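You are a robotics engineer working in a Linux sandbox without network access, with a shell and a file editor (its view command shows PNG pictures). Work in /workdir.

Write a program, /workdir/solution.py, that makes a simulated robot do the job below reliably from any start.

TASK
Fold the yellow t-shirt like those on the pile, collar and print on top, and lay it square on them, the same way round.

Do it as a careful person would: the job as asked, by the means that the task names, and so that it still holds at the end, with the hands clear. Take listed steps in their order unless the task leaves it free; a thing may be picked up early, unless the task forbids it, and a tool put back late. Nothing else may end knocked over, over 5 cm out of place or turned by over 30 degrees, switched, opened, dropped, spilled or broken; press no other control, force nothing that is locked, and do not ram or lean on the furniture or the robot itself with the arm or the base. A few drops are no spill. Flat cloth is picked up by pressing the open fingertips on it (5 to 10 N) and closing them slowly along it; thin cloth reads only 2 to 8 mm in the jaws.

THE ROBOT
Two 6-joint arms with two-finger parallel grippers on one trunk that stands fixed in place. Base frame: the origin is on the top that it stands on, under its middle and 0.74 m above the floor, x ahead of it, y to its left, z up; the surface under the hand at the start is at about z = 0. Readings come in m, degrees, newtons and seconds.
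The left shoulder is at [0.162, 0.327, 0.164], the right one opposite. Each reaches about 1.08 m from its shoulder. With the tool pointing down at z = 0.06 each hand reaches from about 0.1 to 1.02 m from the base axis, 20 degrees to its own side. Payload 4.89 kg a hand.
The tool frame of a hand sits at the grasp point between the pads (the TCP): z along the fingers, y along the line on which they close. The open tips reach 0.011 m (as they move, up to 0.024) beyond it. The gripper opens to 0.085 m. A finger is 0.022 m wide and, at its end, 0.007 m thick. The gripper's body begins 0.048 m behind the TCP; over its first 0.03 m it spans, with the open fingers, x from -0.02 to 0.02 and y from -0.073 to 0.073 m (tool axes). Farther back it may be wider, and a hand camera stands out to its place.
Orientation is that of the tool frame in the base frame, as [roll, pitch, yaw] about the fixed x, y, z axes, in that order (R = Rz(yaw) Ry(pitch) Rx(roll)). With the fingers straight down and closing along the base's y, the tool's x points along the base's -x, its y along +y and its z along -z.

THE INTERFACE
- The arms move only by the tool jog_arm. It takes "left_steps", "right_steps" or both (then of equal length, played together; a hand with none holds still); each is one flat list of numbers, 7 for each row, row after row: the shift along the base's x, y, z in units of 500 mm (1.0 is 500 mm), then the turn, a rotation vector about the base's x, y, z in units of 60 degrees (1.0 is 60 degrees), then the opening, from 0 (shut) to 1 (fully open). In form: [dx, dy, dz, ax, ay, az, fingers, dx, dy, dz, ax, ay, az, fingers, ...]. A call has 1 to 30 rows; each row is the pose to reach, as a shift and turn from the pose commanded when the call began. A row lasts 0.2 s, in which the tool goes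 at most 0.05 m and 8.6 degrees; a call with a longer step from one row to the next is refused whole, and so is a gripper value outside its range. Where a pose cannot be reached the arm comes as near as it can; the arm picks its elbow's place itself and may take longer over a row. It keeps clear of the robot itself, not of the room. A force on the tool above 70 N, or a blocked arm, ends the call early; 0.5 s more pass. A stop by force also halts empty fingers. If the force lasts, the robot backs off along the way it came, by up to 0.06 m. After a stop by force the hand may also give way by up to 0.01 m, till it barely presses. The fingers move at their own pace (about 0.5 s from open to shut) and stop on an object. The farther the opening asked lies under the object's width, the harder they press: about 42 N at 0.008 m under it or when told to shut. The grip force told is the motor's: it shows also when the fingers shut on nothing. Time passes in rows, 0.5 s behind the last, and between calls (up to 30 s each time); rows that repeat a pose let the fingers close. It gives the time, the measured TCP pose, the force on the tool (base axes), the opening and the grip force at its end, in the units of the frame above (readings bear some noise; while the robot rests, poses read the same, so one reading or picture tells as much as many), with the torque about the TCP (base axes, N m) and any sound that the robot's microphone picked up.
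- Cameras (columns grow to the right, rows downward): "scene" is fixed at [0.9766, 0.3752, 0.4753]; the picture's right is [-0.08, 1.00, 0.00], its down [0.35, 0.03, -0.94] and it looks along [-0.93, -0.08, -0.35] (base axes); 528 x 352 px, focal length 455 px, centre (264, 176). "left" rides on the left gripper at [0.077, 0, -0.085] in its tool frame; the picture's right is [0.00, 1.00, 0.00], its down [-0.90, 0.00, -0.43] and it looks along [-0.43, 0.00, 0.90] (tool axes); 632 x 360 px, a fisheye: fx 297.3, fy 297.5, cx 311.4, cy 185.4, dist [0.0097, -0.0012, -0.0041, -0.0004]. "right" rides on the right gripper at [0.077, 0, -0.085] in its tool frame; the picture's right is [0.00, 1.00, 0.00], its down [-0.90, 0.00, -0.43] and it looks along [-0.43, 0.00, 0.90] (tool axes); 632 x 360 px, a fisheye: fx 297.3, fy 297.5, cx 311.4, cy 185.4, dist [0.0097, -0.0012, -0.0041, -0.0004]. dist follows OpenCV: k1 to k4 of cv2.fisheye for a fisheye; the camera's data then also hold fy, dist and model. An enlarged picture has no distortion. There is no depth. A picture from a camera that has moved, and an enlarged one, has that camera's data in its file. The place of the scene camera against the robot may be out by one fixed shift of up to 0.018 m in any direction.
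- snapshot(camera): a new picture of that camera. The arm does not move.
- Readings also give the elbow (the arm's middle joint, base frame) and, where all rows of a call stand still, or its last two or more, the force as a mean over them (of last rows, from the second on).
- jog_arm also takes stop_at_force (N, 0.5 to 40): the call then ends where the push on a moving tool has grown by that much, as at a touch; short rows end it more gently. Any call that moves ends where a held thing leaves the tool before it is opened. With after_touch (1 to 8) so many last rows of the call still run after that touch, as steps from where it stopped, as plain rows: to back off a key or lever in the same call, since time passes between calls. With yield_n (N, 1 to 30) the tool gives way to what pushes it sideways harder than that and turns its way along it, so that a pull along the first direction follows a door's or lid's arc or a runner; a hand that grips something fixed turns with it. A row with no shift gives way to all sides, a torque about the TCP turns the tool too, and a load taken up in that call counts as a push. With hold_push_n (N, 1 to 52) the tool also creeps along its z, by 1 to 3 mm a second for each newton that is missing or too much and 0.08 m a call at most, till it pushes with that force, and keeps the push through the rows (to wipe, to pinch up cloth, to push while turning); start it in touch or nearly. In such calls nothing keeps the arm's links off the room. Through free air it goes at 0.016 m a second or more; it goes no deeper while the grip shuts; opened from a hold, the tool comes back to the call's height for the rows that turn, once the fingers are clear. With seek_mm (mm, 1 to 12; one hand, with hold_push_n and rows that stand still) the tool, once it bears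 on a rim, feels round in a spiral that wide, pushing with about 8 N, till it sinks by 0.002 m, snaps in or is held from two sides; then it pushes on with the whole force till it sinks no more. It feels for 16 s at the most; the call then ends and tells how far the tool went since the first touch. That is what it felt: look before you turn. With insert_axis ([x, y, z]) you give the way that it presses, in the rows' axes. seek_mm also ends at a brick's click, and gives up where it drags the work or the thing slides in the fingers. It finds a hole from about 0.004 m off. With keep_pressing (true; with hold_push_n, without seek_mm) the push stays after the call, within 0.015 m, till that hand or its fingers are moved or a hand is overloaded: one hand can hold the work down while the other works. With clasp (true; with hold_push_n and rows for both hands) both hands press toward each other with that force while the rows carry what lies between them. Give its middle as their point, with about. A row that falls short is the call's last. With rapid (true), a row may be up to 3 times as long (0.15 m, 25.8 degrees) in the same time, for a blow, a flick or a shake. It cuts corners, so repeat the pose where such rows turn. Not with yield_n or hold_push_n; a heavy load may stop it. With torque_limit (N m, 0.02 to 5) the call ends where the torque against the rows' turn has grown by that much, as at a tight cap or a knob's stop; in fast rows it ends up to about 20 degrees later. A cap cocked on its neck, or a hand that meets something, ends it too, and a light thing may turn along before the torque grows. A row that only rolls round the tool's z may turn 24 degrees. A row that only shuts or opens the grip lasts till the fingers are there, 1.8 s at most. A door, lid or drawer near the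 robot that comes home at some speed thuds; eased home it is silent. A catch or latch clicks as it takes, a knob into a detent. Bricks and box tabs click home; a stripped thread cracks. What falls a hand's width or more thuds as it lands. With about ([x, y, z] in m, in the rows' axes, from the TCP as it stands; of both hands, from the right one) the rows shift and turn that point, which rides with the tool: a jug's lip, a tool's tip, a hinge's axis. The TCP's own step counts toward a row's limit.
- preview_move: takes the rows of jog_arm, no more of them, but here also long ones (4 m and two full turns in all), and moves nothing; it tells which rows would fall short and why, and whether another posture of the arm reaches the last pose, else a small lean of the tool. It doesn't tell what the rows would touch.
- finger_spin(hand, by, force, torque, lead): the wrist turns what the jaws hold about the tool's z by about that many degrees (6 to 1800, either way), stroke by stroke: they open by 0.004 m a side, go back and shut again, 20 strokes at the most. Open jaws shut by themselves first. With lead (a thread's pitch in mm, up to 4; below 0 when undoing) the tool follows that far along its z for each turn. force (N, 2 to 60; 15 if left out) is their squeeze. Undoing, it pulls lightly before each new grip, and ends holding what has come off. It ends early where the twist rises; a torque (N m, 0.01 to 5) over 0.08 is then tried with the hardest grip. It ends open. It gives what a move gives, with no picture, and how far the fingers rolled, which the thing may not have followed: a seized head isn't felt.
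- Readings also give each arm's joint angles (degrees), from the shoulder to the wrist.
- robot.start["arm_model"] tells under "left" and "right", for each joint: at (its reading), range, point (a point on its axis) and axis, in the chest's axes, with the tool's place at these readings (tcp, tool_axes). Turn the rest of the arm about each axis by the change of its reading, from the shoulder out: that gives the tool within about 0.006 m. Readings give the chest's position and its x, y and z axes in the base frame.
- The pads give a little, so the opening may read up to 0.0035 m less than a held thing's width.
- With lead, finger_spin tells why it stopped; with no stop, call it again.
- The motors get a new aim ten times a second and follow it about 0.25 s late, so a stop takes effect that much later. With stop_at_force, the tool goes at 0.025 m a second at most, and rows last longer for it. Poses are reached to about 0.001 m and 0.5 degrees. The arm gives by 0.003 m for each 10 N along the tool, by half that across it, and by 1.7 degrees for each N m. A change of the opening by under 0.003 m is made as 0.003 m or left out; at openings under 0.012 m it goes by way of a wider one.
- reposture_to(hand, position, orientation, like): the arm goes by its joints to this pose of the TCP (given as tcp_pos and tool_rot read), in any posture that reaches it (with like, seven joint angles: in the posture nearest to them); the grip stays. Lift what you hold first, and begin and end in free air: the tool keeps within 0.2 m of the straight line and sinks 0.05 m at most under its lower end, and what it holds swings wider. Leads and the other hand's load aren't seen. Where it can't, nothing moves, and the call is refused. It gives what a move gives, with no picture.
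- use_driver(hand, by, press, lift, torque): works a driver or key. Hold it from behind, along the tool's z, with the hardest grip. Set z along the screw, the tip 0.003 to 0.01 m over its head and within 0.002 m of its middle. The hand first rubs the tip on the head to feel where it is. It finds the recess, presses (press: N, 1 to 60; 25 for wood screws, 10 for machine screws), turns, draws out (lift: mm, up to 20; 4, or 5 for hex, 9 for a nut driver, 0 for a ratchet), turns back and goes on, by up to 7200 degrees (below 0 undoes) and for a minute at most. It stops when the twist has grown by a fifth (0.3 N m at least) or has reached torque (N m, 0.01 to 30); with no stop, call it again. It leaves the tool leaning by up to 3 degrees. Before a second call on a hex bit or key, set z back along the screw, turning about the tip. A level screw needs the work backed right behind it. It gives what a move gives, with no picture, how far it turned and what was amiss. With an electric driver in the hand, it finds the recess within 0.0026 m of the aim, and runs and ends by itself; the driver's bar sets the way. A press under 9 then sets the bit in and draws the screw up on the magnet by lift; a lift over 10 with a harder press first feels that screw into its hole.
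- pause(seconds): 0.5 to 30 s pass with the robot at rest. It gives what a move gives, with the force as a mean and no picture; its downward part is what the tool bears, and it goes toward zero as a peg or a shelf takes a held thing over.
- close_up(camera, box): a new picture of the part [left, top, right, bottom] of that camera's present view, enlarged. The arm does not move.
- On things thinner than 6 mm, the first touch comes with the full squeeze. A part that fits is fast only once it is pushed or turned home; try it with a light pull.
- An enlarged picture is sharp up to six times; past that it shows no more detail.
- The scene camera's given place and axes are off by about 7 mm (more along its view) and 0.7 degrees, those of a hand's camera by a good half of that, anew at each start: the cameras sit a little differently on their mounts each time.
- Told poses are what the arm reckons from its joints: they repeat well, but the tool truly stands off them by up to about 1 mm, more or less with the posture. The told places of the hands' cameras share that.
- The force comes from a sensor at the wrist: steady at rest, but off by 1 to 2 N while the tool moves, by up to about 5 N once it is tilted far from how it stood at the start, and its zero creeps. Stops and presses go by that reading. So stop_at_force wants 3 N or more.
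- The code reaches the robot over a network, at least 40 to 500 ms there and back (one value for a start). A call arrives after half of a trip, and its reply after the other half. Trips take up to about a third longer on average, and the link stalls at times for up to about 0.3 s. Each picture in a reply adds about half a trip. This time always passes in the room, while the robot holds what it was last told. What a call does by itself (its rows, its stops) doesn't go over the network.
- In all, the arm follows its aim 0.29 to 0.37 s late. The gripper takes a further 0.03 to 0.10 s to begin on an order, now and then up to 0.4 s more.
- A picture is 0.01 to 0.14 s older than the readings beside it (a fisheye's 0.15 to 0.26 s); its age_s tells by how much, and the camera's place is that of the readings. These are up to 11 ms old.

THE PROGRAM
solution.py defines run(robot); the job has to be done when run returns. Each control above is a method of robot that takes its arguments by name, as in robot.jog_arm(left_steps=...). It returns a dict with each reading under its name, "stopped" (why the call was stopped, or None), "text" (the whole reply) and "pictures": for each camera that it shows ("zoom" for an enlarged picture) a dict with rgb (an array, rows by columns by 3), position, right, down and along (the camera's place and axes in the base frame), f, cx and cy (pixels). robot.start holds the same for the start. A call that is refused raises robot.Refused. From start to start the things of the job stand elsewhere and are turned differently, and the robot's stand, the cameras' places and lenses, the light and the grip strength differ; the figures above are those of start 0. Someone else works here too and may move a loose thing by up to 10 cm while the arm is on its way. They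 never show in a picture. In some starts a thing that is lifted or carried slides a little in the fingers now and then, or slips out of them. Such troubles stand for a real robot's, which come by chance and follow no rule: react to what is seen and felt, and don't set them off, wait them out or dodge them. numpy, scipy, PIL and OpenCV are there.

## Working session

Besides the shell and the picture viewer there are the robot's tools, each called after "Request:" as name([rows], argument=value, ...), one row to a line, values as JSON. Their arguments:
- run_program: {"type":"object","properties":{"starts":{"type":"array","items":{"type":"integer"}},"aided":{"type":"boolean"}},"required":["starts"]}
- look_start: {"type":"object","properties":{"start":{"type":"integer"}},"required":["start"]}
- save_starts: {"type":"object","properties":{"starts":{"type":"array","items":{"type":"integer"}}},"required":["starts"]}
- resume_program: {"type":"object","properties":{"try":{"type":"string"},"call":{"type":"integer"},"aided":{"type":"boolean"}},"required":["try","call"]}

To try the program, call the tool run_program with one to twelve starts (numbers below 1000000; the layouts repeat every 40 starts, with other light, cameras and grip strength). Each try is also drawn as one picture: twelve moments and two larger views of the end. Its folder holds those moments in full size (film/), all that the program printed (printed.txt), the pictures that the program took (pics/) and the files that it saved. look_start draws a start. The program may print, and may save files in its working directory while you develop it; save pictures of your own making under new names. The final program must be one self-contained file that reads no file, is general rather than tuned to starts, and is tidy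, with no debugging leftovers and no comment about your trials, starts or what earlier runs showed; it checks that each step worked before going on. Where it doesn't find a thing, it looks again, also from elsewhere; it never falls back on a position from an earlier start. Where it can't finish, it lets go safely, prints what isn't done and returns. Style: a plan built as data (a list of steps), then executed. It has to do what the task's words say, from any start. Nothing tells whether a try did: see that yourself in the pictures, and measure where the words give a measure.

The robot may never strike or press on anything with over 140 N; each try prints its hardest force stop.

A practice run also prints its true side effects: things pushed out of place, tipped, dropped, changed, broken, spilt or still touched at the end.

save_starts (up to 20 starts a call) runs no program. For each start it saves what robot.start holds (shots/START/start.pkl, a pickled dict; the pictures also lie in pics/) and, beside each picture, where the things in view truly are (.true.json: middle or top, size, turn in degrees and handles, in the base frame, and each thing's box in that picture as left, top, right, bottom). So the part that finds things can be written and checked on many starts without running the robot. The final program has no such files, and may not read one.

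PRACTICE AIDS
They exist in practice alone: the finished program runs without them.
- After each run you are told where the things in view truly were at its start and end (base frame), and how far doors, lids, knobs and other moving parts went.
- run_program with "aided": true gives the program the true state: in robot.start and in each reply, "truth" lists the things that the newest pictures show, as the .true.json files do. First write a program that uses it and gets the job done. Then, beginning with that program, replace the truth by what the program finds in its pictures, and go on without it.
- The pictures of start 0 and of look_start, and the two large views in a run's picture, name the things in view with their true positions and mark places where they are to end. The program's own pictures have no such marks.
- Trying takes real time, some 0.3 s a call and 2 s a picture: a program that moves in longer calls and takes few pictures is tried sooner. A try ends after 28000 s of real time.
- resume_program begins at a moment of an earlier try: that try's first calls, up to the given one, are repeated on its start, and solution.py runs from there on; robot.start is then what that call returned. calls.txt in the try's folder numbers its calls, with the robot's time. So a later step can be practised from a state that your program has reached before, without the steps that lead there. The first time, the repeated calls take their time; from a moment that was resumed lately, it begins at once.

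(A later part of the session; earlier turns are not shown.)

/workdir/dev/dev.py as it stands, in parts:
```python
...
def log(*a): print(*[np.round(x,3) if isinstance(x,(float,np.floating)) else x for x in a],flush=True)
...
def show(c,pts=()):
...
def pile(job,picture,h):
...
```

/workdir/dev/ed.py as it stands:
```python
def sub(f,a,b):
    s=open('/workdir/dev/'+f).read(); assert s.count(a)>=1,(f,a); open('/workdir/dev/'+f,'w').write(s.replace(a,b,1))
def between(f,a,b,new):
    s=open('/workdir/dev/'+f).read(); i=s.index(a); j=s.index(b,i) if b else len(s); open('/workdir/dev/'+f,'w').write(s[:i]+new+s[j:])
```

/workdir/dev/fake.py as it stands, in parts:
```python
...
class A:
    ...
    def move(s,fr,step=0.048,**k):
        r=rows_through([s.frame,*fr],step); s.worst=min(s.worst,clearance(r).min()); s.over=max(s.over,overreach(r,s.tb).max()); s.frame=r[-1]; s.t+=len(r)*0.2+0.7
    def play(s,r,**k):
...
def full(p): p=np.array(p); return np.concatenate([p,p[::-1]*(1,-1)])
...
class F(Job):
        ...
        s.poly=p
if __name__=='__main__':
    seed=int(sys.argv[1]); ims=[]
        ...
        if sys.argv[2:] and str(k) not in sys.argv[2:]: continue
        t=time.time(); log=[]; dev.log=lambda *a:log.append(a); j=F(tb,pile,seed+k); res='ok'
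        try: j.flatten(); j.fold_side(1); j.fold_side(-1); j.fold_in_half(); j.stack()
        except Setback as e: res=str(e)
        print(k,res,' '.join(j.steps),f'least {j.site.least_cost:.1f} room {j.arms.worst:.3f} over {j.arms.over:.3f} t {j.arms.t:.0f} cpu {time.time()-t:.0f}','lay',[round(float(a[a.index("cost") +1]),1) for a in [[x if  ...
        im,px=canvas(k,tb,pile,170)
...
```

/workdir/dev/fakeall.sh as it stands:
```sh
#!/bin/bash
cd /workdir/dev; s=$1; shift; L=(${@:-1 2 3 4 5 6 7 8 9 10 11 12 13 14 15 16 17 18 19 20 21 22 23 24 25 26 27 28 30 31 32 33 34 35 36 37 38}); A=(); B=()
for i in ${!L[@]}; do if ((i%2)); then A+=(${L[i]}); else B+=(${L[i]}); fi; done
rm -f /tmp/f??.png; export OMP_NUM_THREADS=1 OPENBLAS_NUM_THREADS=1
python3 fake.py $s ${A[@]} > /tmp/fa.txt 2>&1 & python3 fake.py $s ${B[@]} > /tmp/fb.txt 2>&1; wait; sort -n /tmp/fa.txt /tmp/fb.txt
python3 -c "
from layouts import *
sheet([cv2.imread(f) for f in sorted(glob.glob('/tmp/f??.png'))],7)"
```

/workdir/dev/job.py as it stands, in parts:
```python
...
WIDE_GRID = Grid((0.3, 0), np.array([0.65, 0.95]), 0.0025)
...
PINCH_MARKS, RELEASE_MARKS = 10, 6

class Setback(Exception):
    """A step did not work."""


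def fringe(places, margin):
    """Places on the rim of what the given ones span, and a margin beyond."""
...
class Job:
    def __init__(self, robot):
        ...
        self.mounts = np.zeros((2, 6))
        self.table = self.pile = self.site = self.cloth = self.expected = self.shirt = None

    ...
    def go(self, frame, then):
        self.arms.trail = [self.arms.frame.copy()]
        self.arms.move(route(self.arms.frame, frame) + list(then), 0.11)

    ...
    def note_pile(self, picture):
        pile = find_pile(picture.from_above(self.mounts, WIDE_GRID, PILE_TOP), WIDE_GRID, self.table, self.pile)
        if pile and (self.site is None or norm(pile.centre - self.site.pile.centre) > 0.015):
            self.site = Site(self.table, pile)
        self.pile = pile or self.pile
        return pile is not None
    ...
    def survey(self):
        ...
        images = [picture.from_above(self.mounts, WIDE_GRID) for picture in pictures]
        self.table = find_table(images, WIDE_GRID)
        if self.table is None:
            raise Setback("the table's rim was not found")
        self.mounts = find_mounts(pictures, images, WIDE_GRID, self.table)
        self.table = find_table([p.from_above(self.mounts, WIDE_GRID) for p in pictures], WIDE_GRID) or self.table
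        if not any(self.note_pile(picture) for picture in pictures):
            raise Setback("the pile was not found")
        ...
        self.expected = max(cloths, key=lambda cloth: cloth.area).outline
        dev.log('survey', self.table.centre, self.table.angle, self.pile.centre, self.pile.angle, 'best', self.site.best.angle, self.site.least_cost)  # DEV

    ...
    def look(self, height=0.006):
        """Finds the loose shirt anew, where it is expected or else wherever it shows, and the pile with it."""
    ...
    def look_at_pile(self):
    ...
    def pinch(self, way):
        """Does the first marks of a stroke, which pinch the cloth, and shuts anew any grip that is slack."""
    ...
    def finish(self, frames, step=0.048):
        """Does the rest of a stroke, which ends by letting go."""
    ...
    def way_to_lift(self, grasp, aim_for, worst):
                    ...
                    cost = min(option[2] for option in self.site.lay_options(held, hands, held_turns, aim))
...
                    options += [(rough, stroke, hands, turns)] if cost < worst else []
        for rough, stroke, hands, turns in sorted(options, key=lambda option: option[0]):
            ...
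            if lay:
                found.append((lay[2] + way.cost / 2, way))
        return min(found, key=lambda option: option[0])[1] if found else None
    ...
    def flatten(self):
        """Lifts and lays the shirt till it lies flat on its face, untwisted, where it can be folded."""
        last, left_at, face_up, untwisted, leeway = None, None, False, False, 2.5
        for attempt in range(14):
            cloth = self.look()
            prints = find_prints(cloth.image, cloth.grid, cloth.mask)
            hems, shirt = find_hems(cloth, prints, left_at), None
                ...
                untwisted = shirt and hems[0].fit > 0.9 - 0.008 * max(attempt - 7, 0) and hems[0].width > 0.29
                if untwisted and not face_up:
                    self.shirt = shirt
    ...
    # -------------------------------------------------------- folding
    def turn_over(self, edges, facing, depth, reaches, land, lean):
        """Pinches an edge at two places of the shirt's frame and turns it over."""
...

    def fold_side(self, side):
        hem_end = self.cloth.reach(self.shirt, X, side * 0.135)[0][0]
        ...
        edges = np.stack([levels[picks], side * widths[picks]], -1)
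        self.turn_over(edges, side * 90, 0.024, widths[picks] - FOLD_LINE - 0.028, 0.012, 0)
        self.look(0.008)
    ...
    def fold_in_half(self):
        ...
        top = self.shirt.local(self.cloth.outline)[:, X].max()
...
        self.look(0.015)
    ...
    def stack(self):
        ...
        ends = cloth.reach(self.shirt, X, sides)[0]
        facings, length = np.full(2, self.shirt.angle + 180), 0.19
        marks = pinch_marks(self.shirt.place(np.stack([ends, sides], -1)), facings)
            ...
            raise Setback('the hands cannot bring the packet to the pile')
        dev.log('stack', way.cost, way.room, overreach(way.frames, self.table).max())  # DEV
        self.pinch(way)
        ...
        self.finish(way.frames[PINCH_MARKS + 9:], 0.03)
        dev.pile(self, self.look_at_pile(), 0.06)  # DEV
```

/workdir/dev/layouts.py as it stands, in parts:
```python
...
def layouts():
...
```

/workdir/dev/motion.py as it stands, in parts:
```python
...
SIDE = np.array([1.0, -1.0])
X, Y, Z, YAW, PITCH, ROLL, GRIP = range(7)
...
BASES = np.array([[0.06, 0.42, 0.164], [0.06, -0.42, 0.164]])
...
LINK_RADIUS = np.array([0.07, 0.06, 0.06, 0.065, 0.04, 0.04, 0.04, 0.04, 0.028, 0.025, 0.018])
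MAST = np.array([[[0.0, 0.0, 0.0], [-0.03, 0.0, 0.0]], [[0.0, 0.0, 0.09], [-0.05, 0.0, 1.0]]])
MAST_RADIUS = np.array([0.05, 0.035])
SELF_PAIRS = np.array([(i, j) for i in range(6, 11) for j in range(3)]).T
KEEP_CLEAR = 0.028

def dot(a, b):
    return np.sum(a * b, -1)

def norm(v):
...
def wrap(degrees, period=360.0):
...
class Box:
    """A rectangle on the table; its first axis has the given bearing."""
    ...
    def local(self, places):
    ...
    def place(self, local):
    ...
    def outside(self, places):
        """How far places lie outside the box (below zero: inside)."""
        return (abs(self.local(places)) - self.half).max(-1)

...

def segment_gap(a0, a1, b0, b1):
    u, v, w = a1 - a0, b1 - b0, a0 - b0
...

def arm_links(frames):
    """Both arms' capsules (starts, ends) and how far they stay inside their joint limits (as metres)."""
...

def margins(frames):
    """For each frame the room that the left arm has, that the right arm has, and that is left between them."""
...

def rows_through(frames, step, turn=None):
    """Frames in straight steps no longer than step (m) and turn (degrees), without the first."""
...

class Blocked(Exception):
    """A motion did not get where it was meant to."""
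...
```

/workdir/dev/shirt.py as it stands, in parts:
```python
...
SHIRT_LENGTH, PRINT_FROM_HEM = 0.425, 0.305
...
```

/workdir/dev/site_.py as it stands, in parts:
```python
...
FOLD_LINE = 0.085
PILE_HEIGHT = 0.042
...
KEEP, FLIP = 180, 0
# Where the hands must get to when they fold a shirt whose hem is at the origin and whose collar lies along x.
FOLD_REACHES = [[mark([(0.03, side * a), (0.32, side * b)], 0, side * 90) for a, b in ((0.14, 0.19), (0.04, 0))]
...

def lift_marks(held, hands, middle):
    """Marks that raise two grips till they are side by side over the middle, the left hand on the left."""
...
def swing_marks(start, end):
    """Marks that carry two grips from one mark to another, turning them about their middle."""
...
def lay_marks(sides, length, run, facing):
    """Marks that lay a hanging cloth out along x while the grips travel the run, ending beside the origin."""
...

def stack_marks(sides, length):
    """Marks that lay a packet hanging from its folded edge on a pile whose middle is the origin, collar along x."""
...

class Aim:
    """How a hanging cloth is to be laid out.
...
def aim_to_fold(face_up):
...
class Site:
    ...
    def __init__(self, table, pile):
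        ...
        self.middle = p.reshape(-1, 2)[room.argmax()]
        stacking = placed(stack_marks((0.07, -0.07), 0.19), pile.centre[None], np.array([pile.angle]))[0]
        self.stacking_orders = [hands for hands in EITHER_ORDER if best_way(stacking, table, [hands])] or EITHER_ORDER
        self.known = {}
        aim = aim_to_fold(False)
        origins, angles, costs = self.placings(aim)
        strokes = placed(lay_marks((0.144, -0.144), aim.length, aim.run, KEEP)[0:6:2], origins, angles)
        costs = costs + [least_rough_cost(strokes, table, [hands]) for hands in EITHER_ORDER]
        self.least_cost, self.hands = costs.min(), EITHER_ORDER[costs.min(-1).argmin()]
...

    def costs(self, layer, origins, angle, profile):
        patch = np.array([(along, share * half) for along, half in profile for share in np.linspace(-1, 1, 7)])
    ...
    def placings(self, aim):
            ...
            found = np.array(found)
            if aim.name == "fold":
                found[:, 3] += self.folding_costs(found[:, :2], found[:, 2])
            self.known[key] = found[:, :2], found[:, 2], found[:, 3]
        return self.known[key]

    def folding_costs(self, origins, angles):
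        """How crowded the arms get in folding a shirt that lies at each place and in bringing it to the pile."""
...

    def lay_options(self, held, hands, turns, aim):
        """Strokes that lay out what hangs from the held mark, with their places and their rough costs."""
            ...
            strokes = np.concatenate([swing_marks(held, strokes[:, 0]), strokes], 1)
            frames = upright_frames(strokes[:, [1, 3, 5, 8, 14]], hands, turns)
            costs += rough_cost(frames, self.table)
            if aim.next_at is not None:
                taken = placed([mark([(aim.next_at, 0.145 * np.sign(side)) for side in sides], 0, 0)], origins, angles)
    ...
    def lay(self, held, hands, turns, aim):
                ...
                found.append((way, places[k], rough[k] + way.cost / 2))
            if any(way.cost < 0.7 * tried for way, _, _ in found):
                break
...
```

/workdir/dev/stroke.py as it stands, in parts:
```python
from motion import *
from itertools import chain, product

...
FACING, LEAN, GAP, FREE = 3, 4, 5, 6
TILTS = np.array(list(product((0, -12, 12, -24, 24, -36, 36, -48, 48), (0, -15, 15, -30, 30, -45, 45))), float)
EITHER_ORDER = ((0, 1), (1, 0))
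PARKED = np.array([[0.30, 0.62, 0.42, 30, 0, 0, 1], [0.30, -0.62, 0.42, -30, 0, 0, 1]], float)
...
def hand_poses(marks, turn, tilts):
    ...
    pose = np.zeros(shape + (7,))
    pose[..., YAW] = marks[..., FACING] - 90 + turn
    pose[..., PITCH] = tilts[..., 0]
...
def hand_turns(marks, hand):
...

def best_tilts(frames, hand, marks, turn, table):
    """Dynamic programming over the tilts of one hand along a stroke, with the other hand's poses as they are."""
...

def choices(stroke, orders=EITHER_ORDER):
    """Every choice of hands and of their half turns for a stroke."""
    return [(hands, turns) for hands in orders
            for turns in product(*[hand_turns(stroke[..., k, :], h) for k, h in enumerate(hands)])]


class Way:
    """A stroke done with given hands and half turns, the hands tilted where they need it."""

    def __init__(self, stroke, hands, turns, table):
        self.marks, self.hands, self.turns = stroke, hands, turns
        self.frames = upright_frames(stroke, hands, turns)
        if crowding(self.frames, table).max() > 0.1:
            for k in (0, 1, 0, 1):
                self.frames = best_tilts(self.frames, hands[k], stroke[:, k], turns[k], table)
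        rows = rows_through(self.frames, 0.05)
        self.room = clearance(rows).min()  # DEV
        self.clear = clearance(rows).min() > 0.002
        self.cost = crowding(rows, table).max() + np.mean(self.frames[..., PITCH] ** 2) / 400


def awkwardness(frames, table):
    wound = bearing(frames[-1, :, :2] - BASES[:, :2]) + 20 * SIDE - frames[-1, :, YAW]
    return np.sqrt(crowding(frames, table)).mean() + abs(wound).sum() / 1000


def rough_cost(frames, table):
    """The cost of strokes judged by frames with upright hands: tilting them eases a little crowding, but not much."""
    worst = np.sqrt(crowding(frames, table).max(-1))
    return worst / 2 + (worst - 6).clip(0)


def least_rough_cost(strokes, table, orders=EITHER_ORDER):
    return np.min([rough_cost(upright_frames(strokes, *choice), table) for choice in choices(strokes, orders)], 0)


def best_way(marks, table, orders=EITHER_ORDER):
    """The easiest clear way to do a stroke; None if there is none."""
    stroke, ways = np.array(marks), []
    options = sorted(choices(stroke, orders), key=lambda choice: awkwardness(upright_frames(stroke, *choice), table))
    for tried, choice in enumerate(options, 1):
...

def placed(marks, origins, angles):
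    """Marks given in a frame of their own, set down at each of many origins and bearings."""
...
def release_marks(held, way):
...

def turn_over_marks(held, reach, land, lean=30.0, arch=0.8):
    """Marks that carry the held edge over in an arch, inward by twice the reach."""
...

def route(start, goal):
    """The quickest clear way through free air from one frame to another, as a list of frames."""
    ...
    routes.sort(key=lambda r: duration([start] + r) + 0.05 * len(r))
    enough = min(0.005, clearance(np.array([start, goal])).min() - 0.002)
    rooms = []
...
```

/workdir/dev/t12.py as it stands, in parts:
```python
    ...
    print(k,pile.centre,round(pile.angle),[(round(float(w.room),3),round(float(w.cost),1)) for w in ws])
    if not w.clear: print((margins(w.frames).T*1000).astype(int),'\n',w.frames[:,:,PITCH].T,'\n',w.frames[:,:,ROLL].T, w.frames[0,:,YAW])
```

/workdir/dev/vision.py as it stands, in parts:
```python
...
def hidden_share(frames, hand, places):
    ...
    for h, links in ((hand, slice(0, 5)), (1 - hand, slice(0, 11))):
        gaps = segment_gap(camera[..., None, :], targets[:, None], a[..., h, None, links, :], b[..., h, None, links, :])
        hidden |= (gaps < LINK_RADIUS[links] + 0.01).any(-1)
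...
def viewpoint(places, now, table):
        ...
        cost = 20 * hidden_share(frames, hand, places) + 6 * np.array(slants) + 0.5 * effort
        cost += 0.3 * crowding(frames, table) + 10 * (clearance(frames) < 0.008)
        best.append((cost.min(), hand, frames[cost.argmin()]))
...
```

```bash
cd /workdir/dev; python3 - <<'E'
from ed import *
sub('motion.py','return np.sum(a * b, -1)','return np.einsum("...i,...i->...", a, b)')
sub('motion.py','SELF_PAIRS = np.array([(i, j) for i in range(6, 11) for j in range(3)]).T\n','')
between('motion.py','def segment_gap','def arm_links','''def segment_gaps(a0, a1, b0, b1):
    """The distance from each segment of one set to each segment of another."""
    a, u, b, v = (np.asarray(p, np.float32) for p in (a0, a1 - a0, b0, b1 - b0))
    bt, vt = np.swapaxes(b, -1, -2), np.swapaxes(v, -1, -2)
    uu, vv, uv = dot(u, u)[..., None], dot(v, v)[..., None, :], u @ vt
    uw, vw = dot(u, a)[..., None] - u @ bt, a @ vt - dot(v, b)[..., None, :]
    ww = dot(a, a)[..., None] + dot(b, b)[..., None, :] - 2 * (a @ bt)
    s = np.clip((uv * vw - vv * uw) / np.maximum(uu * vv - uv * uv, 1e-9), 0, 1)
    t = np.clip((uv * s + vw) / vv, 0, 1)
    s = np.clip((uv * t - uw) / uu, 0, 1)
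    return np.sqrt(np.maximum(ww + s * (s * uu + 2 * (uw - t * uv)) + t * (t * vv - 2 * vw), 0))


''')
between('motion.py','def margins','def rows_through','''def margins(a, b, slack):
    """The room that the left arm has, that the right arm has, and that is left between them."""
    def least(gaps, radii, other_radii):
        return (gaps - radii[:, None] - other_radii).min((-1, -2)) - KEEP_CLEAR
    own = least(segment_gaps(a[..., 6:, :], b[..., 6:, :], a[..., :3, :], b[..., :3, :]), LINK_RADIUS[6:], LINK_RADIUS[:3])
    mast = least(segment_gaps(a[..., 2:, :], b[..., 2:, :], *MAST), LINK_RADIUS[2:], MAST_RADIUS)
    other = least(segment_gaps(a[..., 0, :, :], b[..., 0, :, :], a[..., 1, :, :], b[..., 1, :, :]), LINK_RADIUS, LINK_RADIUS)
    table = (np.minimum(a[..., 4:10, Z], b[..., 4:10, Z]) - LINK_RADIUS[4:10]).min(-1) - 0.01
    return np.concatenate([np.min([slack, own, mast, table], 0), other[..., None]], -1)


def clearance(frames):
    return margins(*arm_links(frames)).min(-1)


def overreach(a, b, table):
    """How far each arm gets out past the table's rim, where furniture may stand; higher up it may go farther."""
    places = np.stack([b, (a + b) / 2])
    past_rim = table.outside(places[..., :2]) - np.interp(places[..., Z], (0.42, 0.6), (0.04, 0.2))
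    past_shoulder = norm((places - BASES[:, None])[..., :2]) - 0.22
    return (np.minimum(past_rim, past_shoulder) + LINK_RADIUS).max((0, -1)).clip(0)


def crowding(frames, table):
    """Costs of the left arm, the right arm and the pair, which grow as they near their limits or an obstacle."""
    a, b, slack = arm_links(frames)
    costs = (np.maximum(0.015 - margins(a, b, slack), 0) / 0.01) ** 2
    costs[..., :2] += np.minimum(overreach(a, b, table) / 0.04, 3) ** 2
    return costs


''')
sub('motion.py','return (abs(self.local(places)) - self.half).max(-1)','return np.maximum(*np.moveaxis(abs(self.local(places)) - self.half, -1, 0))')
sub('vision.py','''        gaps = segment_gap(camera[..., None, :], targets[:, None], a[..., h, None, links, :], b[..., h, None, links, :])''','''        gaps = segment_gaps(camera, targets, a[..., h, links, :], b[..., h, links, :])''')
sub('vision.py','0.3 * crowding(frames, table) +','0.3 * crowding(frames, table).sum(-1) +')
between('stroke.py','TILTS =','EITHER_ORDER','''# A tilt is a hand's pitch, roll and yaw away from what its mark says; these few stand for all in rough judgements.
TRIAL_TILTS = np.array([[(0, 0, 0)] * 2] + [[(left, 0, 0), (right, 0, 0)] for left, right in product((-30, 30), repeat=2)]
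                       + [[(0, left, 0), (0, right, 0)] for left, right in product((-30, 30), repeat=2)], float)
''')
sub('stroke.py','pose[..., YAW] = marks[..., FACING] - 90 + turn','pose[..., YAW] = marks[..., FACING] - 90 + turn + tilts[..., 2]')
between('stroke.py','def best_tilts','def placed','''def choices(stroke, orders=EITHER_ORDER):
    """Every choice of hands and of their half turns for a stroke."""
    return [(hands, turns) for hands in orders
            for turns in product(*[hand_turns(stroke[..., k, :], h) for k, h in enumerate(hands)])]


def tilt_limits(stroke):
    free = stroke[..., FREE]
    return np.stack([free, np.minimum(3 * (free - 24), 48), free / 2], -1)


def tilted_frames(stroke, hands, turns, tilts):
    """Frames for each mark of one or more strokes and each of the tilts."""
    turns = np.stack(np.broadcast_arrays(*turns), -1)[..., None, None, :]
    return hand_poses(stroke[..., None, :, :], turns, tilts)[..., hands, :]


def rough_costs(strokes, hands, turns, table):
    """The crowding at each mark, with each arm tilted as suits it best."""
    limits = tilt_limits(strokes)[..., None, :, :]
    costs = crowding(tilted_frames(strokes, hands, turns, TRIAL_TILTS.clip(-limits, limits)), table)
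    return (costs + 0.1 * TRIAL_TILTS.any((1, 2))[:, None]).min(-2)


def rough_cost(strokes, hands, turns, table):
    return np.sqrt(rough_costs(strokes, hands, turns, table).sum(-1).max(-1))


def least_rough_cost(strokes, table, orders=EITHER_ORDER):
    """The rough cost of strokes with the hands and half turns that suit them best."""
    costs = [np.min([rough_costs(strokes, *choice, table).max(-2) for choice in choices(strokes, [hands])[::3]], 0)
             for hands in orders]
    return np.sqrt(np.sum(costs, -1).min(0))


def cheapest_path(costs, changes):
    """Dynamic programming: one option for each mark, given their costs and those of going from one to the next."""
    total, came_from = costs[0], []
    for cost, change in zip(costs[1:], changes):
        ways = total[:, None] + change
        came_from.append(ways.argmin(0))
        total = ways.min(0) + cost
    picks = [total.argmin()]
    for back in came_from[::-1]:
        picks.insert(0, back[picks[0]])
    return picks


class Way:
    """A stroke done with given hands and half turns, the hands tilted where they need it."""

    def __init__(self, stroke, hands, turns, table):
        self.marks, self.hands, self.turns = stroke, hands, turns
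        random, limits = np.random.default_rng(0), tilt_limits(stroke)[:, None]
        lengths = norm(np.diff(stroke[..., :3], axis=0)).max(-1) + 1e-4
        stiffness = 2e-5 * (1 / lengths + 1e3 * (lengths < 0.02))[:, None, None]
        tilts = np.zeros((len(stroke), 1, 2, 3))
        for spread in (30, 30, 20, 20, 15, 10, 10, 6, 6, 4):
            nudges = random.normal(0, spread, (80, 2, 3)) * (random.random((80, 2, 3)) < 0.4)
            tilts = np.concatenate([tilts, tilts / 2, tilts + nudges], 1).clip(-limits, limits)
            frames, flat = tilted_frames(stroke, hands, turns, tilts), tilts.reshape(*tilts.shape[:2], 6)
            costs = crowding(frames, table).sum(-1) + 0.3 * ((tilts / (limits + 1)) ** 2).sum((-1, -2))
            steps = flat[:-1, :, None] - flat[1:, None]
            picks = np.arange(len(stroke)), cheapest_path(costs, stiffness * dot(steps, steps))
            tilts, self.frames = tilts[picks][:, None], frames[picks]
            if costs[picks].max() < 0.05:
                break
        rows = rows_through(self.frames, 0.05)
        self.room = clearance(rows).min()  # DEV
        self.clear = clearance(rows).min() > 0.002
        self.cost = np.sqrt(crowding(rows, table).sum(-1).max()) + np.mean(tilts ** 2) / 200


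def best_way(marks, table, orders=EITHER_ORDER):
    """The easiest clear way to do a stroke; None if there is none."""
    stroke, ways = np.array(marks), []
    options = [(rough_cost(stroke, *choice, table), choice) for choice in choices(stroke, orders)]
    for tried, (rough, choice) in enumerate(sorted(options), 1):
        if rough > 10 or any(way.cost < 0.3 * tried for way in ways):
            break
        way = Way(stroke, *choice, table)
        ways += [way] if way.clear else []
    return min(ways, key=lambda way: way.cost, default=None)


''')
sub('stroke.py','def route(start, goal):','def route(start, goal, table):')
between('stroke.py','    enough = min(0.005',None,'''    ends, costs = np.array([start, goal]), []
    for stops in routes:
        rows = rows_through([start] + stops, 0.04)
        tight = clearance(rows).min() < min(0.004, clearance(ends).min() - 0.002)
        costs.append(crowding(rows, table).sum(-1).max() + 100 * tight)
        if costs[-1] < crowding(ends, table).sum(-1).max() + 1.5:
            break
    return routes[np.argmin(costs)]
''')
sub('job.py','route(self.arms.frame, frame)','route(self.arms.frame, frame, self.table)')
sub('job.py','self.table = self.pile = self.site =','self.table = Box((0, 0), 0, (2, 2))\n        self.pile = self.site =')
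sub('job.py','''        self.table = find_table(images, WIDE_GRID)
        if self.table is None:
            raise Setback("the table's rim was not found")
        self.mounts = find_mounts(pictures, images, WIDE_GRID, self.table)
        self.table = find_table([p.from_above(self.mounts, WIDE_GRID) for p in pictures], WIDE_GRID) or self.table
''','''        table = find_table(images, WIDE_GRID)
        if table is None:
            raise Setback("the table's rim was not found")
        self.mounts = find_mounts(pictures, images, WIDE_GRID, table)
        self.table = find_table([p.from_above(self.mounts, WIDE_GRID) for p in pictures], WIDE_GRID) or table
''')
sub('job.py','''                frames = upright_frames(stroke, hands, turns)
                if clearance(frames).min() > -0.08:
''','''                rough = rough_cost(stroke[[0, 2, -5, -4, -3, -2, -1]], hands, turns, self.table)
                if rough < 7:
''')
sub('job.py','''                    rough = cost + rough_cost(frames, self.table)
                    options += [(rough, stroke, hands, turns)]''','''                    options += [(rough + cost, stroke, hands, turns)]''')
sub('job.py','lay[2] + way.cost / 2','lay[2] + way.cost')
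sub('job.py',", overreach(way.frames, self.table).max())",")")
sub('site_.py','''            frames = upright_frames(strokes[:, [1, 3, 5, 8, 14]], hands, turns)
            costs += rough_cost(frames, self.table)
''','''            costs += rough_cost(strokes[:, [1, 3, 8, 14]], hands, turns, self.table)
''')
sub('site_.py','[:200]','[:120]')
sub('site_.py','way.cost < 0.7 * tried','way.cost < 0.5 + 0.5 * tried')
sub('site_.py','KEEP)[0:6:2]','KEEP)[0:6:5]')
sub('site_.py','''        self.stacking_orders = [hands for hands in EITHER_ORDER if best_way(stacking, table, [hands])] or EITHER_ORDER
''','''        ways = [best_way(stacking, table, [hands]) for hands in EITHER_ORDER]
        costs = np.array([way.cost if way else 9 for way in ways]) + 2 * SIDE * (pile.axes[0, X] < 0) * abs(pile.axes[0, X])
        self.stacking_orders = [hands for hands, cost in zip(EITHER_ORDER, costs) if cost < costs.min() + 1]
''')
sub('site_.py',"+ 2 * SIDE * (pile.axes[0, X] < 0) * abs(pile.axes[0, X])","- 2 * SIDE * pile.axes[0, X]")
sub('fake.py','overreach(r,s.tb).max())','overreach(*arm_links(r)[:2],s.tb).max())')
sub('t12.py','margins(w.frames)','margins(*arm_links(w.frames))')
E
time python3 t12.py 2 7 9 12 18 19 33 38 5 6; python3 - <<'E'
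from layouts import *
import cProfile,pstats
L=layouts(); cProfile.run('S=Site(*L[6])','/tmp/p'); pstats.Stats('/tmp/p').sort_stats('tottime').print_stats(8)
E
```

```text
2 [0.424 0.145] 143 [(0.014, 2.0), (0.01, 2.4), (0.013, 1.4), (0.015, 1.6)]
7 [0.479 0.31 ] -148 [(0.015, 1.3), (0.01, 2.9), (0.013, 1.3), (0.014, 1.7)]
9 [ 0.265 -0.201] -5 [(-0.012, 5.1), (-0.003, 2.8), (0.001, 3.9), (-0.028, 5.6)]
[[107 106 122 111  79  86  20  25  22  20  15  14  16  15]
 [ 60  64  51  46  51  49  28  14  14  14  14  16  32  29]
 [ 22  20  27  20  14  22  16  36  36  36  36  43  35  32]] 
 [[  2.187   2.168   5.961  10.429  21.249  30.119  20.676  22.466  22.466  22.466  22.466  25.771  20.577  19.882]
 [ -3.172  -3.75   -7.428 -16.515 -27.155 -32.804 -24.528 -19.255 -19.255 -19.255 -19.255 -17.849 -19.255 -19.872]] 
 [[  0.      0.      6.599  12.542  18.502  15.356  22.889  21.463  21.463  21.463  21.463  21.463  14.611  14.611]
 [  6.062   8.272   6.476   4.123  -0.65  -27.551 -38.401 -42.378 -42.378 -42.378 -42.378 -40.    -44.459 -49.128]] [-95.549  85.214]
12 [0.383 0.263] -146 [(0.014, 1.3), (0.012, 2.3), (0.015, 0.6), (0.013, 1.2)]
18 [0.379 0.286] -151 [(0.014, 1.2), (0.014, 2.6), (0.014, 0.7), (0.013, 1.3)]
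19 [0.152 0.184] -152 [(-0.023, 5.8), (0.009, 3.2), (-0.052, 8.0), (0.007, 3.5)]
33 [0.309 0.36 ] 170 [(0.012, 0.7), (0.013, 1.5), (0.012, 0.5), (0.01, 1.0)]
38 [0.305 0.316] 162 [(0.004, 1.6), (0.012, 1.6), (0.014, 0.5), (0.012, 0.7)]
5 [0.332 0.265] 170 [(0.015, 0.4), (0.014, 1.0), (0.018, 0.1), (0.015, 0.4)]
6 [0.457 0.188] -149 [(0.014, 0.7), (0.011, 2.3), (0.014, 0.4), (0.014, 0.9)]
Sun Dec 27 21:18:51 2026    /tmp/p

         117297 function calls (117295 primitive calls) in 3.743 seconds

   Ordered by: internal time
   List reduced from 165 to 8 due to restriction <8>

   ncalls  tottime  percall  cumtime  percall filename:lineno(function)
      273    1.484    0.005    1.750    0.006 /workdir/dev/motion.py:83(segment_gaps)
     2981    0.313    0.000    0.313    0.000 {built-in method numpy._core._multiarray_umath.c_einsum}
      144    0.271    0.002    0.381    0.003 /workdir/dev/site_.py:122(costs)
     2043    0.238    0.000    0.238    0.000 {method 'reduce' of 'numpy.ufunc' objects}
       85    0.207    0.002    0.207    0.002 /workdir/dev/motion.py:56(local)
       91    0.160    0.002    0.407    0.004 /workdir/dev/motion.py:96(arm_links)
      167    0.123    0.001    0.173    0.001 /workdir/dev/motion.py:67(tool_axes)


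real	0m7.794s
user	0m7.774s
sys	0m0.084s
```

```bash
cd /workdir/dev; python3 - <<'E'
from ed import *
between('stroke.py','        tilts = np.zeros((len(stroke), 1, 2, 3))','def best_way','''        tilts, long, found = np.zeros((len(stroke), 1, 2, 3)), lengths > 0.02, []
        for spread in (30, 30, 20, 20, 15, 10, 10, 6, 6, 4):
            nudges = random.normal(0, spread, (60, 2, 3)) * (random.random((60, 2, 3)) < 0.4)
            tilts = np.concatenate([tilts, tilts / 2, tilts + nudges], 1).clip(-limits, limits)
            frames, flat = tilted_frames(stroke, hands, turns, tilts), tilts.reshape(*tilts.shape[:2], 6)
            costs = crowding(frames, table).sum(-1) + 0.3 * ((tilts / (limits + 1)) ** 2).sum((-1, -2))
            halfway = crowding((frames[:-1] + frames[1:])[long] / 2, table).sum(-1)
            steps = flat[:-1, :, None] - flat[1:, None]
            changes = stiffness * dot(steps, steps)
            changes[long] += (halfway[:, None] + halfway[..., None]) / 2
            picks = np.arange(len(stroke)), cheapest_path(costs, changes)
            tilts, rows = tilts[picks][:, None], rows_through(frames[picks], 0.04)
            cost = np.sqrt(crowding(rows, table).sum(-1).max()) + np.mean(tilts ** 2) / 200
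            found.append((cost + 100 * (clearance(rows).min() < 0.002), frames[picks]))
            if cost < 0.15:
                break
        self.cost, self.frames = min(found, key=lambda option: option[0])
        self.clear = self.cost < 100
        self.room = clearance(rows_through(self.frames, 0.04)).min()  # DEV


''')
E
time python3 t12.py 2 7 9 19 33 38 ; time bash fakeall.sh 0 1 5 6 7 8 9 14 19 21 22 24 25 28 38
```

```text
2 [0.424 0.145] 143 [(0.013, 2.0), (0.014, 2.4), (0.016, 1.3), (0.015, 1.4)]
7 [0.479 0.31 ] -148 [(0.014, 1.5), (0.014, 2.7), (0.014, 1.2), (0.014, 1.4)]
9 [ 0.265 -0.201] -5 [(-0.009, 105.2), (0.015, 1.3), (-0.0, 104.6), (0.013, 1.7)]
19 [0.152 0.184] -152 [(0.014, 5.1), (-0.002, 105.4), (0.016, 1.7), (0.009, 5.9)]
33 [0.309 0.36 ] 170 [(0.009, 1.5), (0.007, 2.2), (0.016, 0.3), (0.014, 0.6)]
38 [0.305 0.316] 162 [(-0.001, 102.5), (0.003, 2.7), (0.014, 0.3), (0.015, 0.7)]
1 ok unrF-15 ope-180 unt-8 fol112 least 1.1 room 0.010 over 0.060 t 140 cpu 15 lay [0.8, 1.1, 0.6, 2.8] fold [0.1, 0.0, 0.1, 0.9]
5 ok unr-15 ope-15 untF-15 tur-120 fol-15 least 1.0 room 0.009 over 0.037 t 161 cpu 18 lay [0.6, 0.8, 0.8, 0.3, 1.2] fold [0.0, 0.2, 0.2, 0.1]
6 the hands cannot make the fold unr165 ope-8 untF-8 fol135 least 1.7 room 0.014 over 0.046 t 82 cpu 17 lay [0.9, 1.5, 1.3, 3.3] fold []
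7 the hands cannot bring the packet to the pile unr158 ope-15 untF-8 fol120 least 1.2 room 0.012 over 0.043 t 118 cpu 13 lay [0.7, 0.8, 0.7, 2.6] fold [0.4, 0.0, 0.0]
8 ok unr158 ope-180 unt-8 fol-142 least 1.0 room 0.006 over 0.046 t 137 cpu 16 lay [0.7, 1.1, 0.8, 3.4] fold [0.0, 0.0, 0.7, 0.8]
9 ok unr-180 ope8 unt-180 tur60 fol165 least 1.5 room 0.006 over 0.038 t 156 cpu 19 lay [1.0, 1.1, 1.3, 0.7, 1.8] fold [0.0, 0.0, 0.6, 0.7]
14 ok unr0 ope-180 unt-8 fol-180 least 1.1 room 0.008 over 0.021 t 143 cpu 16 lay [1.0, 1.2, 0.8, 3.9] fold [0.0, 0.0, 0.1, 0.8]
19 the hands cannot make the fold unr150 ope142 untF150 fol-15 least 1.8 room 0.006 over 0.109 t 99 cpu 19 lay [1.0, 1.3, 1.2, 3.0] fold [0.0]
21 the hands cannot make the fold unr-52 unr-45 unrF22 ope-105 untF8 fol-98 least 1.9 room -0.019 over 0.143 t 147 cpu 28 lay [1.8, 1.9, 1.6, 1.3, 1.3, 3.6] fold [0.4]
22 the hands cannot make the fold unrF-22 opeF45 untF-22 tur-120 fol-15 least 2.7 room 0.004 over 0.027 t 119 cpu 22 lay [4.9, 6.7, 1.8, 0.8, 3.8] fold [0.0]
24 ok unrF0 ope-105 unt0 fol-90 least 1.9 room 0.004 over 0.025 t 139 cpu 15 lay [1.9, 1.7, 0.7, 3.3] fold [0.1, 0.0, 0.8, 0.4]
25 ok unrF-15 ope-180 untF-180 fol-15 least 1.4 room 0.009 over 0.039 t 135 cpu 15 lay [0.9, 1.2, 1.1, 1.6] fold [0.0, 0.2, 0.3, 0.1]
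28 the hands cannot make the fold unr142 ope158 untF172 fol-15 least 1.9 room 0.013 over 0.032 t 95 cpu 17 lay [3.4, 2.0, 1.9, 2.6] fold [0.0]
38 ok unrF-8 ope-7 unt-180 fol-8 least 1.0 room 0.007 over 0.063 t 136 cpu 15 lay [0.8, 0.4, 0.7, 1.1] fold [0.0, 0.0, 0.2, 0.3]
real	0m6.508s
user	0m6.556s
sys	0m0.071s

real	2m4.457s
user	3m50.395s
sys	0m8.450s
```

```bash
cd /workdir/dev; cat > t13.py <<'E'
from layouts import *
import sys
L=layouts(); tb=L[28][0]
def side_marks(fr,side):
    edges=np.array([(0.028,side*0.159),(0.3,side*0.21)]); f=np.full(2,fr.angle+side*90); m=pinch_marks(fr.place(edges),f,0.024); m+=turn_over_marks(m[-1],abs(edges[:,1])-FOLD_LINE-0.028,0.012,0); return m+release_marks(m[-1],f+180)
for k in (28,22,19):
    tb,pile=L[k]; S=Site(tb,pile); b=S.best; print(k,b.centre,b.angle)
    st=np.array(side_marks(b,-1)); ws=[Way(st,*c,tb) for c in choices(st)]; print([(w.hands,round(float(w.room),3),round(float(w.cost),1),round(float(rough_cost(st,w.hands,w.turns,tb)),1)) for w in ws]); w=min(ws,key=lambda w:w.cost)
    print((margins(*arm_links(w.frames)).T*1000).astype(int),'\n',w.frames[:,:,PITCH].T.round(),'\n',w.frames[:,:,ROLL].T.round(), w.frames[0,:,YAW])
E
python3 t13.py
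```

```text
28 [ 0.095 -0.13 ] -15.0
[((0, 1), -0.091, 111.6, 11.4), ((0, 1), -0.118, 114.2, 12.6), ((0, 1), -0.047, 107.2, 7.6), ((0, 1), -0.062, 110.0, 8.3), ((1, 0), -0.049, 106.9, 8.3), ((1, 0), -0.049, 106.9, 8.3), ((1, 0), -0.049, 106.9, 8.3), ((1, 0), -0.049, 106.9, 8.3)]
[[ 17  18  15  15  15  16  16  17  17  17  19  19  26  37  46  57  64  57  58  59  62  75  81  85]
 [ 23 -13 -39 -49 -47 -45 -44 -42 -39 -39  37  48  49  51  52  55  40  21  24  28  35  56  55  50]
 [ 81  85  80  80  81  82  83  84  86  86  31  44  62  63  55  51  45  46  46  46  46  46  46  45]] 
 [[ -3.  -4.  -2.  -2.  -2.  -2.  -2.  -2.  -2.  -2.  -6.  -2.  -1.  -1.  -0.   0.   0.   0.   0.   0.   0.   0.   0.   0.]
 [-36. -24. -24. -24. -24. -24. -24. -24. -24. -24. -19.  -9.  -8.  -5.  -3.  -2.   0.   0.   0.   0.   0.   0.   0.  -0.]] 
 [[-4. -0. -0. -0. -0. -0. -0. -0. -0. -0.  5.  2.  2.  0.  0.  0.  0.  0.  0.  0.  0.  0. -0. -0.]
 [23.  0.  0.  0.  0.  0.  0.  0.  0.  0. 29. 22. 18. 17. 14. 11.  6.  3.  3.  3.  3.  3.  4.  8.]] [-15.577 154.202]
22 [ 0.08 -0.13] -15.0
[((0, 1), -0.088, 111.3, 10.3), ((0, 1), -0.088, 111.8, 11.7), ((0, 1), -0.034, 105.8, 6.2), ((0, 1), -0.057, 109.9, 7.3), ((1, 0), -0.042, 106.0, 7.5), ((1, 0), -0.042, 106.0, 7.5), ((1, 0), -0.042, 106.1, 7.5), ((1, 0), -0.042, 106.0, 7.5)]
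[[ -3  20  14  13  14  15  15  16  16  16  -8  23  15  19  23   8  17  11  11  12  11  10  13  15]
 [ 87  81  15   8   9  10  10  11  12  12  31  48 -10   6  26  92  83  57  58  59  62  77  95  83]
 [-47 -33 -17 -13 -14 -14 -15 -16 -18 -18  -3  -8  12   0  -5   6  16  19  18  18  24  29  35  47]] 
 [[ 36.  24.  24.  24.  24.  24.  24.  24.  24.  24.  36.   0.   0.   0.   0.   0.  -0.   0.   0.   0.   0.   0.   0.   0.]
 [-36. -24.   0.   0.   0.   0.   0.   0.   0.   0.   0. -18.   0.   0.   0. -14.   0.   0.   0.   0.   0.   0.   0.   0.]] 
 [[ -0.  -0.  -0.  -0.  -0.  -0.  -0.  -0.  -0.  -0.   1. -18. -36. -36. -36. -36. -23. -19. -19. -19. -19. -12. -12. -12.]
 [ -0.  -0.  -0.  -0.  -0.  -0.  -0.  -0.  -0.  -0.  -0.  36.  32.  32.  32.  -0.  -0.  -0.  -0.  -0.  -0.  -0.  -0.  -0.]] [-33. -15.]
19 [ 0.155 -0.13 ] -7.5
[((0, 1), -0.001, 102.1, 2.4), ((0, 1), -0.013, 104.4, 5.3), ((0, 1), -0.056, 108.0, 7.8), ((0, 1), -0.062, 108.8, 9.1), ((1, 0), -0.022, 104.1, 5.2), ((1, 0), -0.022, 104.1, 5.2), ((1, 0), -0.004, 102.3, 3.0), ((1, 0), -0.004, 102.2, 3.0)]
[[ 25  13  11  10  11  12  12  13  14  14  18  23  32  44  52  58  59  55  57  59  62  73  71  73]
 [ 98  81  53  42  42  43  43  43  43  43  70 100  97  96 100 108  83  57  58  59  62  77 117 107]
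 [ 16   0   5   9  10  10  11  11  12  12  18  16  18  16  26  39  37  30  33  36  41  47  47  47]] 
 [[ 31.  24.  24.  24.  24.  24.  24.  24.  24.  24.  27.  22.  14.   7.   3.   2.   1.   0.   0.   0.   0.   0.   0.   0.]
 [-22. -24. -24. -24. -24. -23. -22. -21. -21. -21. -19. -14.  -5.  -3.  -2.  -1.  -0.   0.   0.   0.   0.   0.   0.   0.]] 
 [[  2.   0.   0.   0.   0.   0.   0.   0.   0.   0.   0.   1.   1.   1.   1.   0.   0.   0.   0.   0.   0.   0.   0.   0.]
 [-29.  -0.  -0.  -0.  -0.  -0.  -0.  -0.  -0.  -0.  -3.  -6.  -6.  -1.  -0.  -0.  -0.  -0.  -0.  -0.  -0.  -0.  -0.  -0.]] [-185.56   -1.79]
```

```bash
cd /workdir/dev; python3 - <<'E'
from ed import *
between('site_.py','# Where the hands must get','def lift_marks','''PACKET_LENGTH = 0.229
GRIPS = np.array([-0.07, 0.07])


''')
between('site_.py','def stack_marks','class Aim','''def fold_marks(edges, facing, depth, reaches, land, lean):
    """Marks that pinch an edge at two places, turn it over and let it go."""
    facings = np.full(2, facing)
    marks = pinch_marks(edges, facings, depth)
    marks += turn_over_marks(marks[-1], reaches, land, lean)
    return marks + release_marks(marks[-1], facings + 180)


# The folds are given in the shirt's own frame: its hem at the origin, its collar along x.
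def side_fold_marks(edges):
    return fold_marks(edges, 90 * np.sign(edges[0, Y]), 0.024, abs(edges[:, Y]) - FOLD_LINE - 0.028, 0.012, 0)


def half_fold_marks(edges, collar):
    return fold_marks(edges, 180, 0.034, collar - PACKET_LENGTH - edges[:, X] - 0.034, 0.02, 30)


def packet_marks(edges, length=0.19):
    """Marks that pinch a packet's folded edge and raise it till it hangs."""
    marks = pinch_marks(edges, np.full(2, 180))
    held = marks[-1][:, :2]
    marks += [mark(held + (length * (1 - np.cos(t)), 0), length * np.sin(t), 180) for t in np.radians([20, 45, 70])]
    return marks + [mark(held + (length - 0.02, 0), PILE_HEIGHT + length + 0.05, 180)]


def stack_marks(length=0.19):
    """Marks that lay a packet hanging from its folded edge on a pile whose middle is the origin, collar along x."""
    end = 0.028 - PILE_HALF[0]
    marks = [mark([(end + length + 0.015, -side) for side in GRIPS], PILE_HEIGHT + length + 0.05, 0)]
    for t in np.radians(np.arange(0, 91, 15)):
        marks.append(mark([(end + (length + 0.015) * (1 - np.sin(t)), -side) for side in GRIPS],
                          PILE_HEIGHT + 0.008 + (length + 0.005) * np.cos(t) * (1 - 0.1 * np.sin(t)),
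                          0, 40 * np.degrees(t) / 90, free=48 if t < 1.2 else 36))
    return marks + release_marks(marks[-1], np.array([180.0, 180.0]))


def carry_strokes(edges, origins, angles, pile):
    """Strokes that take a packet from shirts' frames to the pile."""
    raised = placed(packet_marks(edges), origins, angles)
    laid = placed(stack_marks(), pile.centre + 0 * origins, angles + 180 + wrap(pile.angle - angles - 180))
    return np.concatenate([raised, swing_marks(raised[:, -1], laid[:, 0]), laid], 1)


def folding_strokes(origins, angles, pile):
    """The strokes that fold and stack a shirt of the usual shape, for each of the places where it might lie."""
    folds = [side_fold_marks(np.array([(0.028, 0.159), (0.3, 0.21)]) * (1, side)) for side in (1, -1)]
    folds.append(half_fold_marks(np.stack([(0, 0), GRIPS], -1), SHIRT_LENGTH))
    edges = np.stack([np.full(2, SHIRT_LENGTH - PACKET_LENGTH), GRIPS], -1)
    return [placed(marks, origins, angles) for marks in folds] + [carry_strokes(edges, origins, angles, pile)]


''')
between('site_.py','        stacking = placed(','    def costs','''        self.known = {}
        self.known["fold", 0.16], self.hands = self.folding_places()
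        self.least_cost = self.known["fold", 0.16][2].min()

''')
sub('site_.py','''            if aim.name == "fold":
                found[:, 3] += self.folding_costs(found[:, :2], found[:, 2])
''','')
between('site_.py','    def folding_costs','    def lay_options','''    def folding_ways(self, origin, angle):
        """The ways to fold and stack a shirt that lies at this place, as far as there are any."""
        strokes = folding_strokes(origin[None], np.array([angle]), self.pile)
        return list(takewhile(bool, (best_way(stroke[0], self.table) for stroke in strokes)))

    def folding_places(self):
        """A few places where the shirt can be laid, folded and taken to the pile, and the hands to lay it with."""
        aim, found = aim_to_fold(False), []
        origins, angles, costs = self.placings(aim)
        costs = costs + (wrap(self.pile.angle - angles - 180) / 90) ** 2
        picks = np.argsort(costs)[:200]
        origins, angles, costs = origins[picks], angles[picks], costs[picks]
        lays = placed(lay_marks((0.144, -0.144), aim.length, aim.run, KEEP), origins, angles)
        rank = costs + least_rough_cost(lays[:, [0, 5]], self.table)
        for stroke in folding_strokes(origins, angles, self.pile):
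            rank += least_rough_cost(stroke[:, [3, 14, 17]], self.table)
        for _ in range(14):
            k = rank.argmin()
            lay = best_way(lays[k], self.table)
            ways = self.folding_ways(origins[k], angles[k]) if lay else []
            if len(ways) == 4:
                found.append((costs[k] + sum(way.cost for way in ways), lay, k))
            apart = norm(origins - origins[k]) + abs(wrap(angles - angles[k])) / 300
            rank += (1 if len(ways) == 4 else 3) * np.exp(-apart / 0.05) + 1e3 * (apart == 0)
            if len(found) == 4:
                break
        if not found:
            raise Setback("there is no room on the table to fold the shirt")
        costs, lays, picks = zip(*sorted(found, key=lambda place: place[0] + place[1].cost))
        self.best = Box(origins[picks[0]], angles[picks[0]], (0, 0))  # DEV
        return (origins[list(picks)], angles[list(picks)], np.array(costs)), lays[0].hands

''')
sub('stroke.py','import chain, product','import product, takewhile')
between('job.py','class Setback','def fringe','')
sub('motion.py','class Blocked(Exception):','class Setback(Exception):\n    """A step did not work."""\n\n\nclass Blocked(Setback):')
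sub('job.py','''        if pile and (self.site is None or norm(pile.centre - self.site.pile.centre) > 0.015):
            self.site = Site(self.table, pile)
''','')
sub('job.py',", 'best', self.site.best.angle, self.site.least_cost)",")")
sub('job.py','''            cloth = self.look()
            prints =''','''            if self.site is None or norm(self.pile.centre - self.site.pile.centre) > 0.015:
                self.site = Site(self.table, self.pile)
                dev.log('site', self.site.best.centre, self.site.best.angle, self.site.least_cost)  # DEV
            cloth = self.look()
            prints =''')
sub('job.py','if untwisted and not face_up:','if untwisted and not face_up and len(self.site.folding_ways(shirt.centre, shirt.angle)) == 4:')
sub('job.py','None, None, False, False, 2.5','None, None, False, False, 3.0')
between('job.py','    def turn_over(self','    def fold_side','''    def do(self, stroke, step=0.03):
        """Does a whole stroke, from its pinch to its release."""
        way = best_way(stroke, self.table)
        if way is None:
            raise Setback("the hands cannot get to where they are needed")
        dev.log('fold', way.cost, way.room, way.hands)  # DEV
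        dev.show(self.cloth, stroke[3, :, :2])  # DEV
        self.pinch(way)
        self.finish(way.frames[PINCH_MARKS:], step)

    def fold(self, marks):
        self.do(placed(marks, self.shirt.centre[None], np.array([self.shirt.angle]))[0])

''')
sub('job.py','self.turn_over(edges, side * 90, 0.024, widths[picks] - FOLD_LINE - 0.028, 0.012, 0)','self.fold(side_fold_marks(edges))')
sub('job.py','self.turn_over(np.stack([ends, sides], -1), 180, 0.034, top - 0.229 - ends - 0.034, 0.02, 30)','self.fold(half_fold_marks(np.stack([ends, sides], -1), top))')
between('job.py','        facings, length = np.full(2, self.shirt.angle + 180)','        dev.pile(self, self.look_at_pile(), 0.06)','''        self.do(carry_strokes(np.stack([ends, sides], -1), self.shirt.centre[None], np.array([self.shirt.angle]), self.pile)[0])
''')
between('fake.py','    def turn_over','if __name__','''    def fold(s,marks):
        Job.fold(s,marks); p=s.poly.copy(); facing=marks[0][0,FACING]
        if facing==180: p[:,0]=p[:,0].clip(0.205)
        else: p[:,1]=np.sign(facing)*np.minimum(np.sign(facing)*p[:,1],0.094)
        s.poly=p
''')
sub('fake.py',"j=F(tb,pile,seed+k); res='ok'","res='ok'\n        try: j=F(tb,pile,seed+k); ts=time.time()-t\n        except Setback as e: print(k,e); continue")
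sub('fake.py',"cpu {time.time()-t:.0f}","cpu {ts:.0f}/{time.time()-t:.0f}")
E
time bash fakeall.sh 0 1 2 5 6 7 8 9 14 19 21 22 23 24 25 28 30 
```

```text
1 the shirt does not lie flat unrF-15 ope-180 unt-8 tur-180 tur-180 tur-180 tur-180 tur-180 tur-180 tur-180 tur-180 tur-180 tur-180 tur-180 least 0.7 room 0.010 over 0.060 t 251 cpu 8/38 lay [0.8, 1.1, 0.6, 0.4, 0.4, 0.4, 0.4, 0.4, 0.4, 0.4, 0.4, 0.4, 0.4, 0.4] fold []
2 there is no room on the table to fold the shirt
5 ok unr-15 ope-15 untF-15 tur-120 fol-15 least 0.5 room 0.009 over 0.037 t 161 cpu 7/21 lay [0.6, 0.8, 0.8, 0.3, 1.0] fold [0.0, 0.2, 0.2, 0.1]
6 ok unr165 ope-8 untF-8 tur-120 fol-8 least 1.1 room 0.004 over 0.046 t 160 cpu 13/28 lay [0.9, 1.5, 1.3, 0.3, 2.1] fold [0.0, 0.4, 0.2, 0.2]
7 there is no room on the table to fold the shirt
8 ok unr158 ope-180 unt-8 tur-120 fol-8 least 0.2 room 0.015 over 0.040 t 155 cpu 6/20 lay [0.7, 1.1, 0.8, 0.3, 1.0] fold [0.0, 0.0, 0.3, 0.1]
9 ok unr-180 ope8 unt-180 tur60 fol-172 least 1.2 room 0.006 over 0.032 t 156 cpu 10/25 lay [1.0, 1.1, 1.3, 0.7, 1.9] fold [0.0, 0.1, 0.1, 0.7]
14 ok unr0 ope-180 unt-8 tur-120 fol-22 least 0.6 room 0.008 over 0.061 t 164 cpu 11/25 lay [1.0, 1.2, 0.8, 0.3, 1.2] fold [0.0, 0.3, 0.1, 0.1]
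19 ok unr150 ope142 untF150 fol38 least 2.3 room 0.010 over 0.050 t 143 cpu 19/36 lay [1.0, 1.3, 1.2, 3.8] fold [0.1, 0.1, 1.6, 0.9]
21 ok unr-52 unr-45 unrF22 ope-105 untF8 tur-128 fol-52 least 1.6 room -0.019 over 0.165 t 213 cpu 14/42 lay [1.8, 1.9, 1.6, 1.3, 1.3, 0.5, 3.6] fold [0.1, 0.1, 1.7, 0.2]
22 ok unrF-22 opeF45 untF-22 tur-120 fol-22 fol-22 least 2.9 room 0.010 over 0.030 t 182 cpu 21/41 lay [4.9, 6.7, 1.8, 0.8, 4.7, 4.5] fold [0.0, 0.6, 0.7, 0.5]
23 ok unr172 opeF-15 unt-120 tur158 fol-75 least 5.2 room 0.002 over 0.134 t 166 cpu 33/61 lay [6.1, 5.8, 3.5, 1.4, 10.5] fold [0.1, 0.1, 2.3, 1.0]
24 ok unrF0 opeF-22 untF-8 fol-90 least 2.0 room 0.004 over 0.035 t 137 cpu 9/20 lay [1.9, 1.5, 0.2, 4.0] fold [0.1, 0.0, 0.8, 0.4]
25 ok unrF-15 ope-180 untF-180 fol-15 least 0.7 room 0.009 over 0.039 t 135 cpu 8/20 lay [0.9, 1.2, 1.1, 1.1] fold [0.0, 0.2, 0.3, 0.1]
28 ok unr142 ope158 untF172 fol-8 least 2.1 room 0.013 over 0.038 t 138 cpu 15/28 lay [3.4, 2.0, 1.9, 2.9] fold [0.0, 0.5, 0.3, 0.1]
30 ok unrF-30 opeF-22 unt-128 unr-45 unr-45 ope-22 unt-128 tur150 fol-75 least 5.5 room -0.002 over 0.165 t 249 cpu 37/85 lay [5.2, 7.0, 5.1, 3.7, 3.4, 5.7, 3.6, 1.7, 10.8] fold [0.1, 0.2, 2.2, 1.0]
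real	5m9.036s
user	8m43.118s
sys	0m12.520s
```

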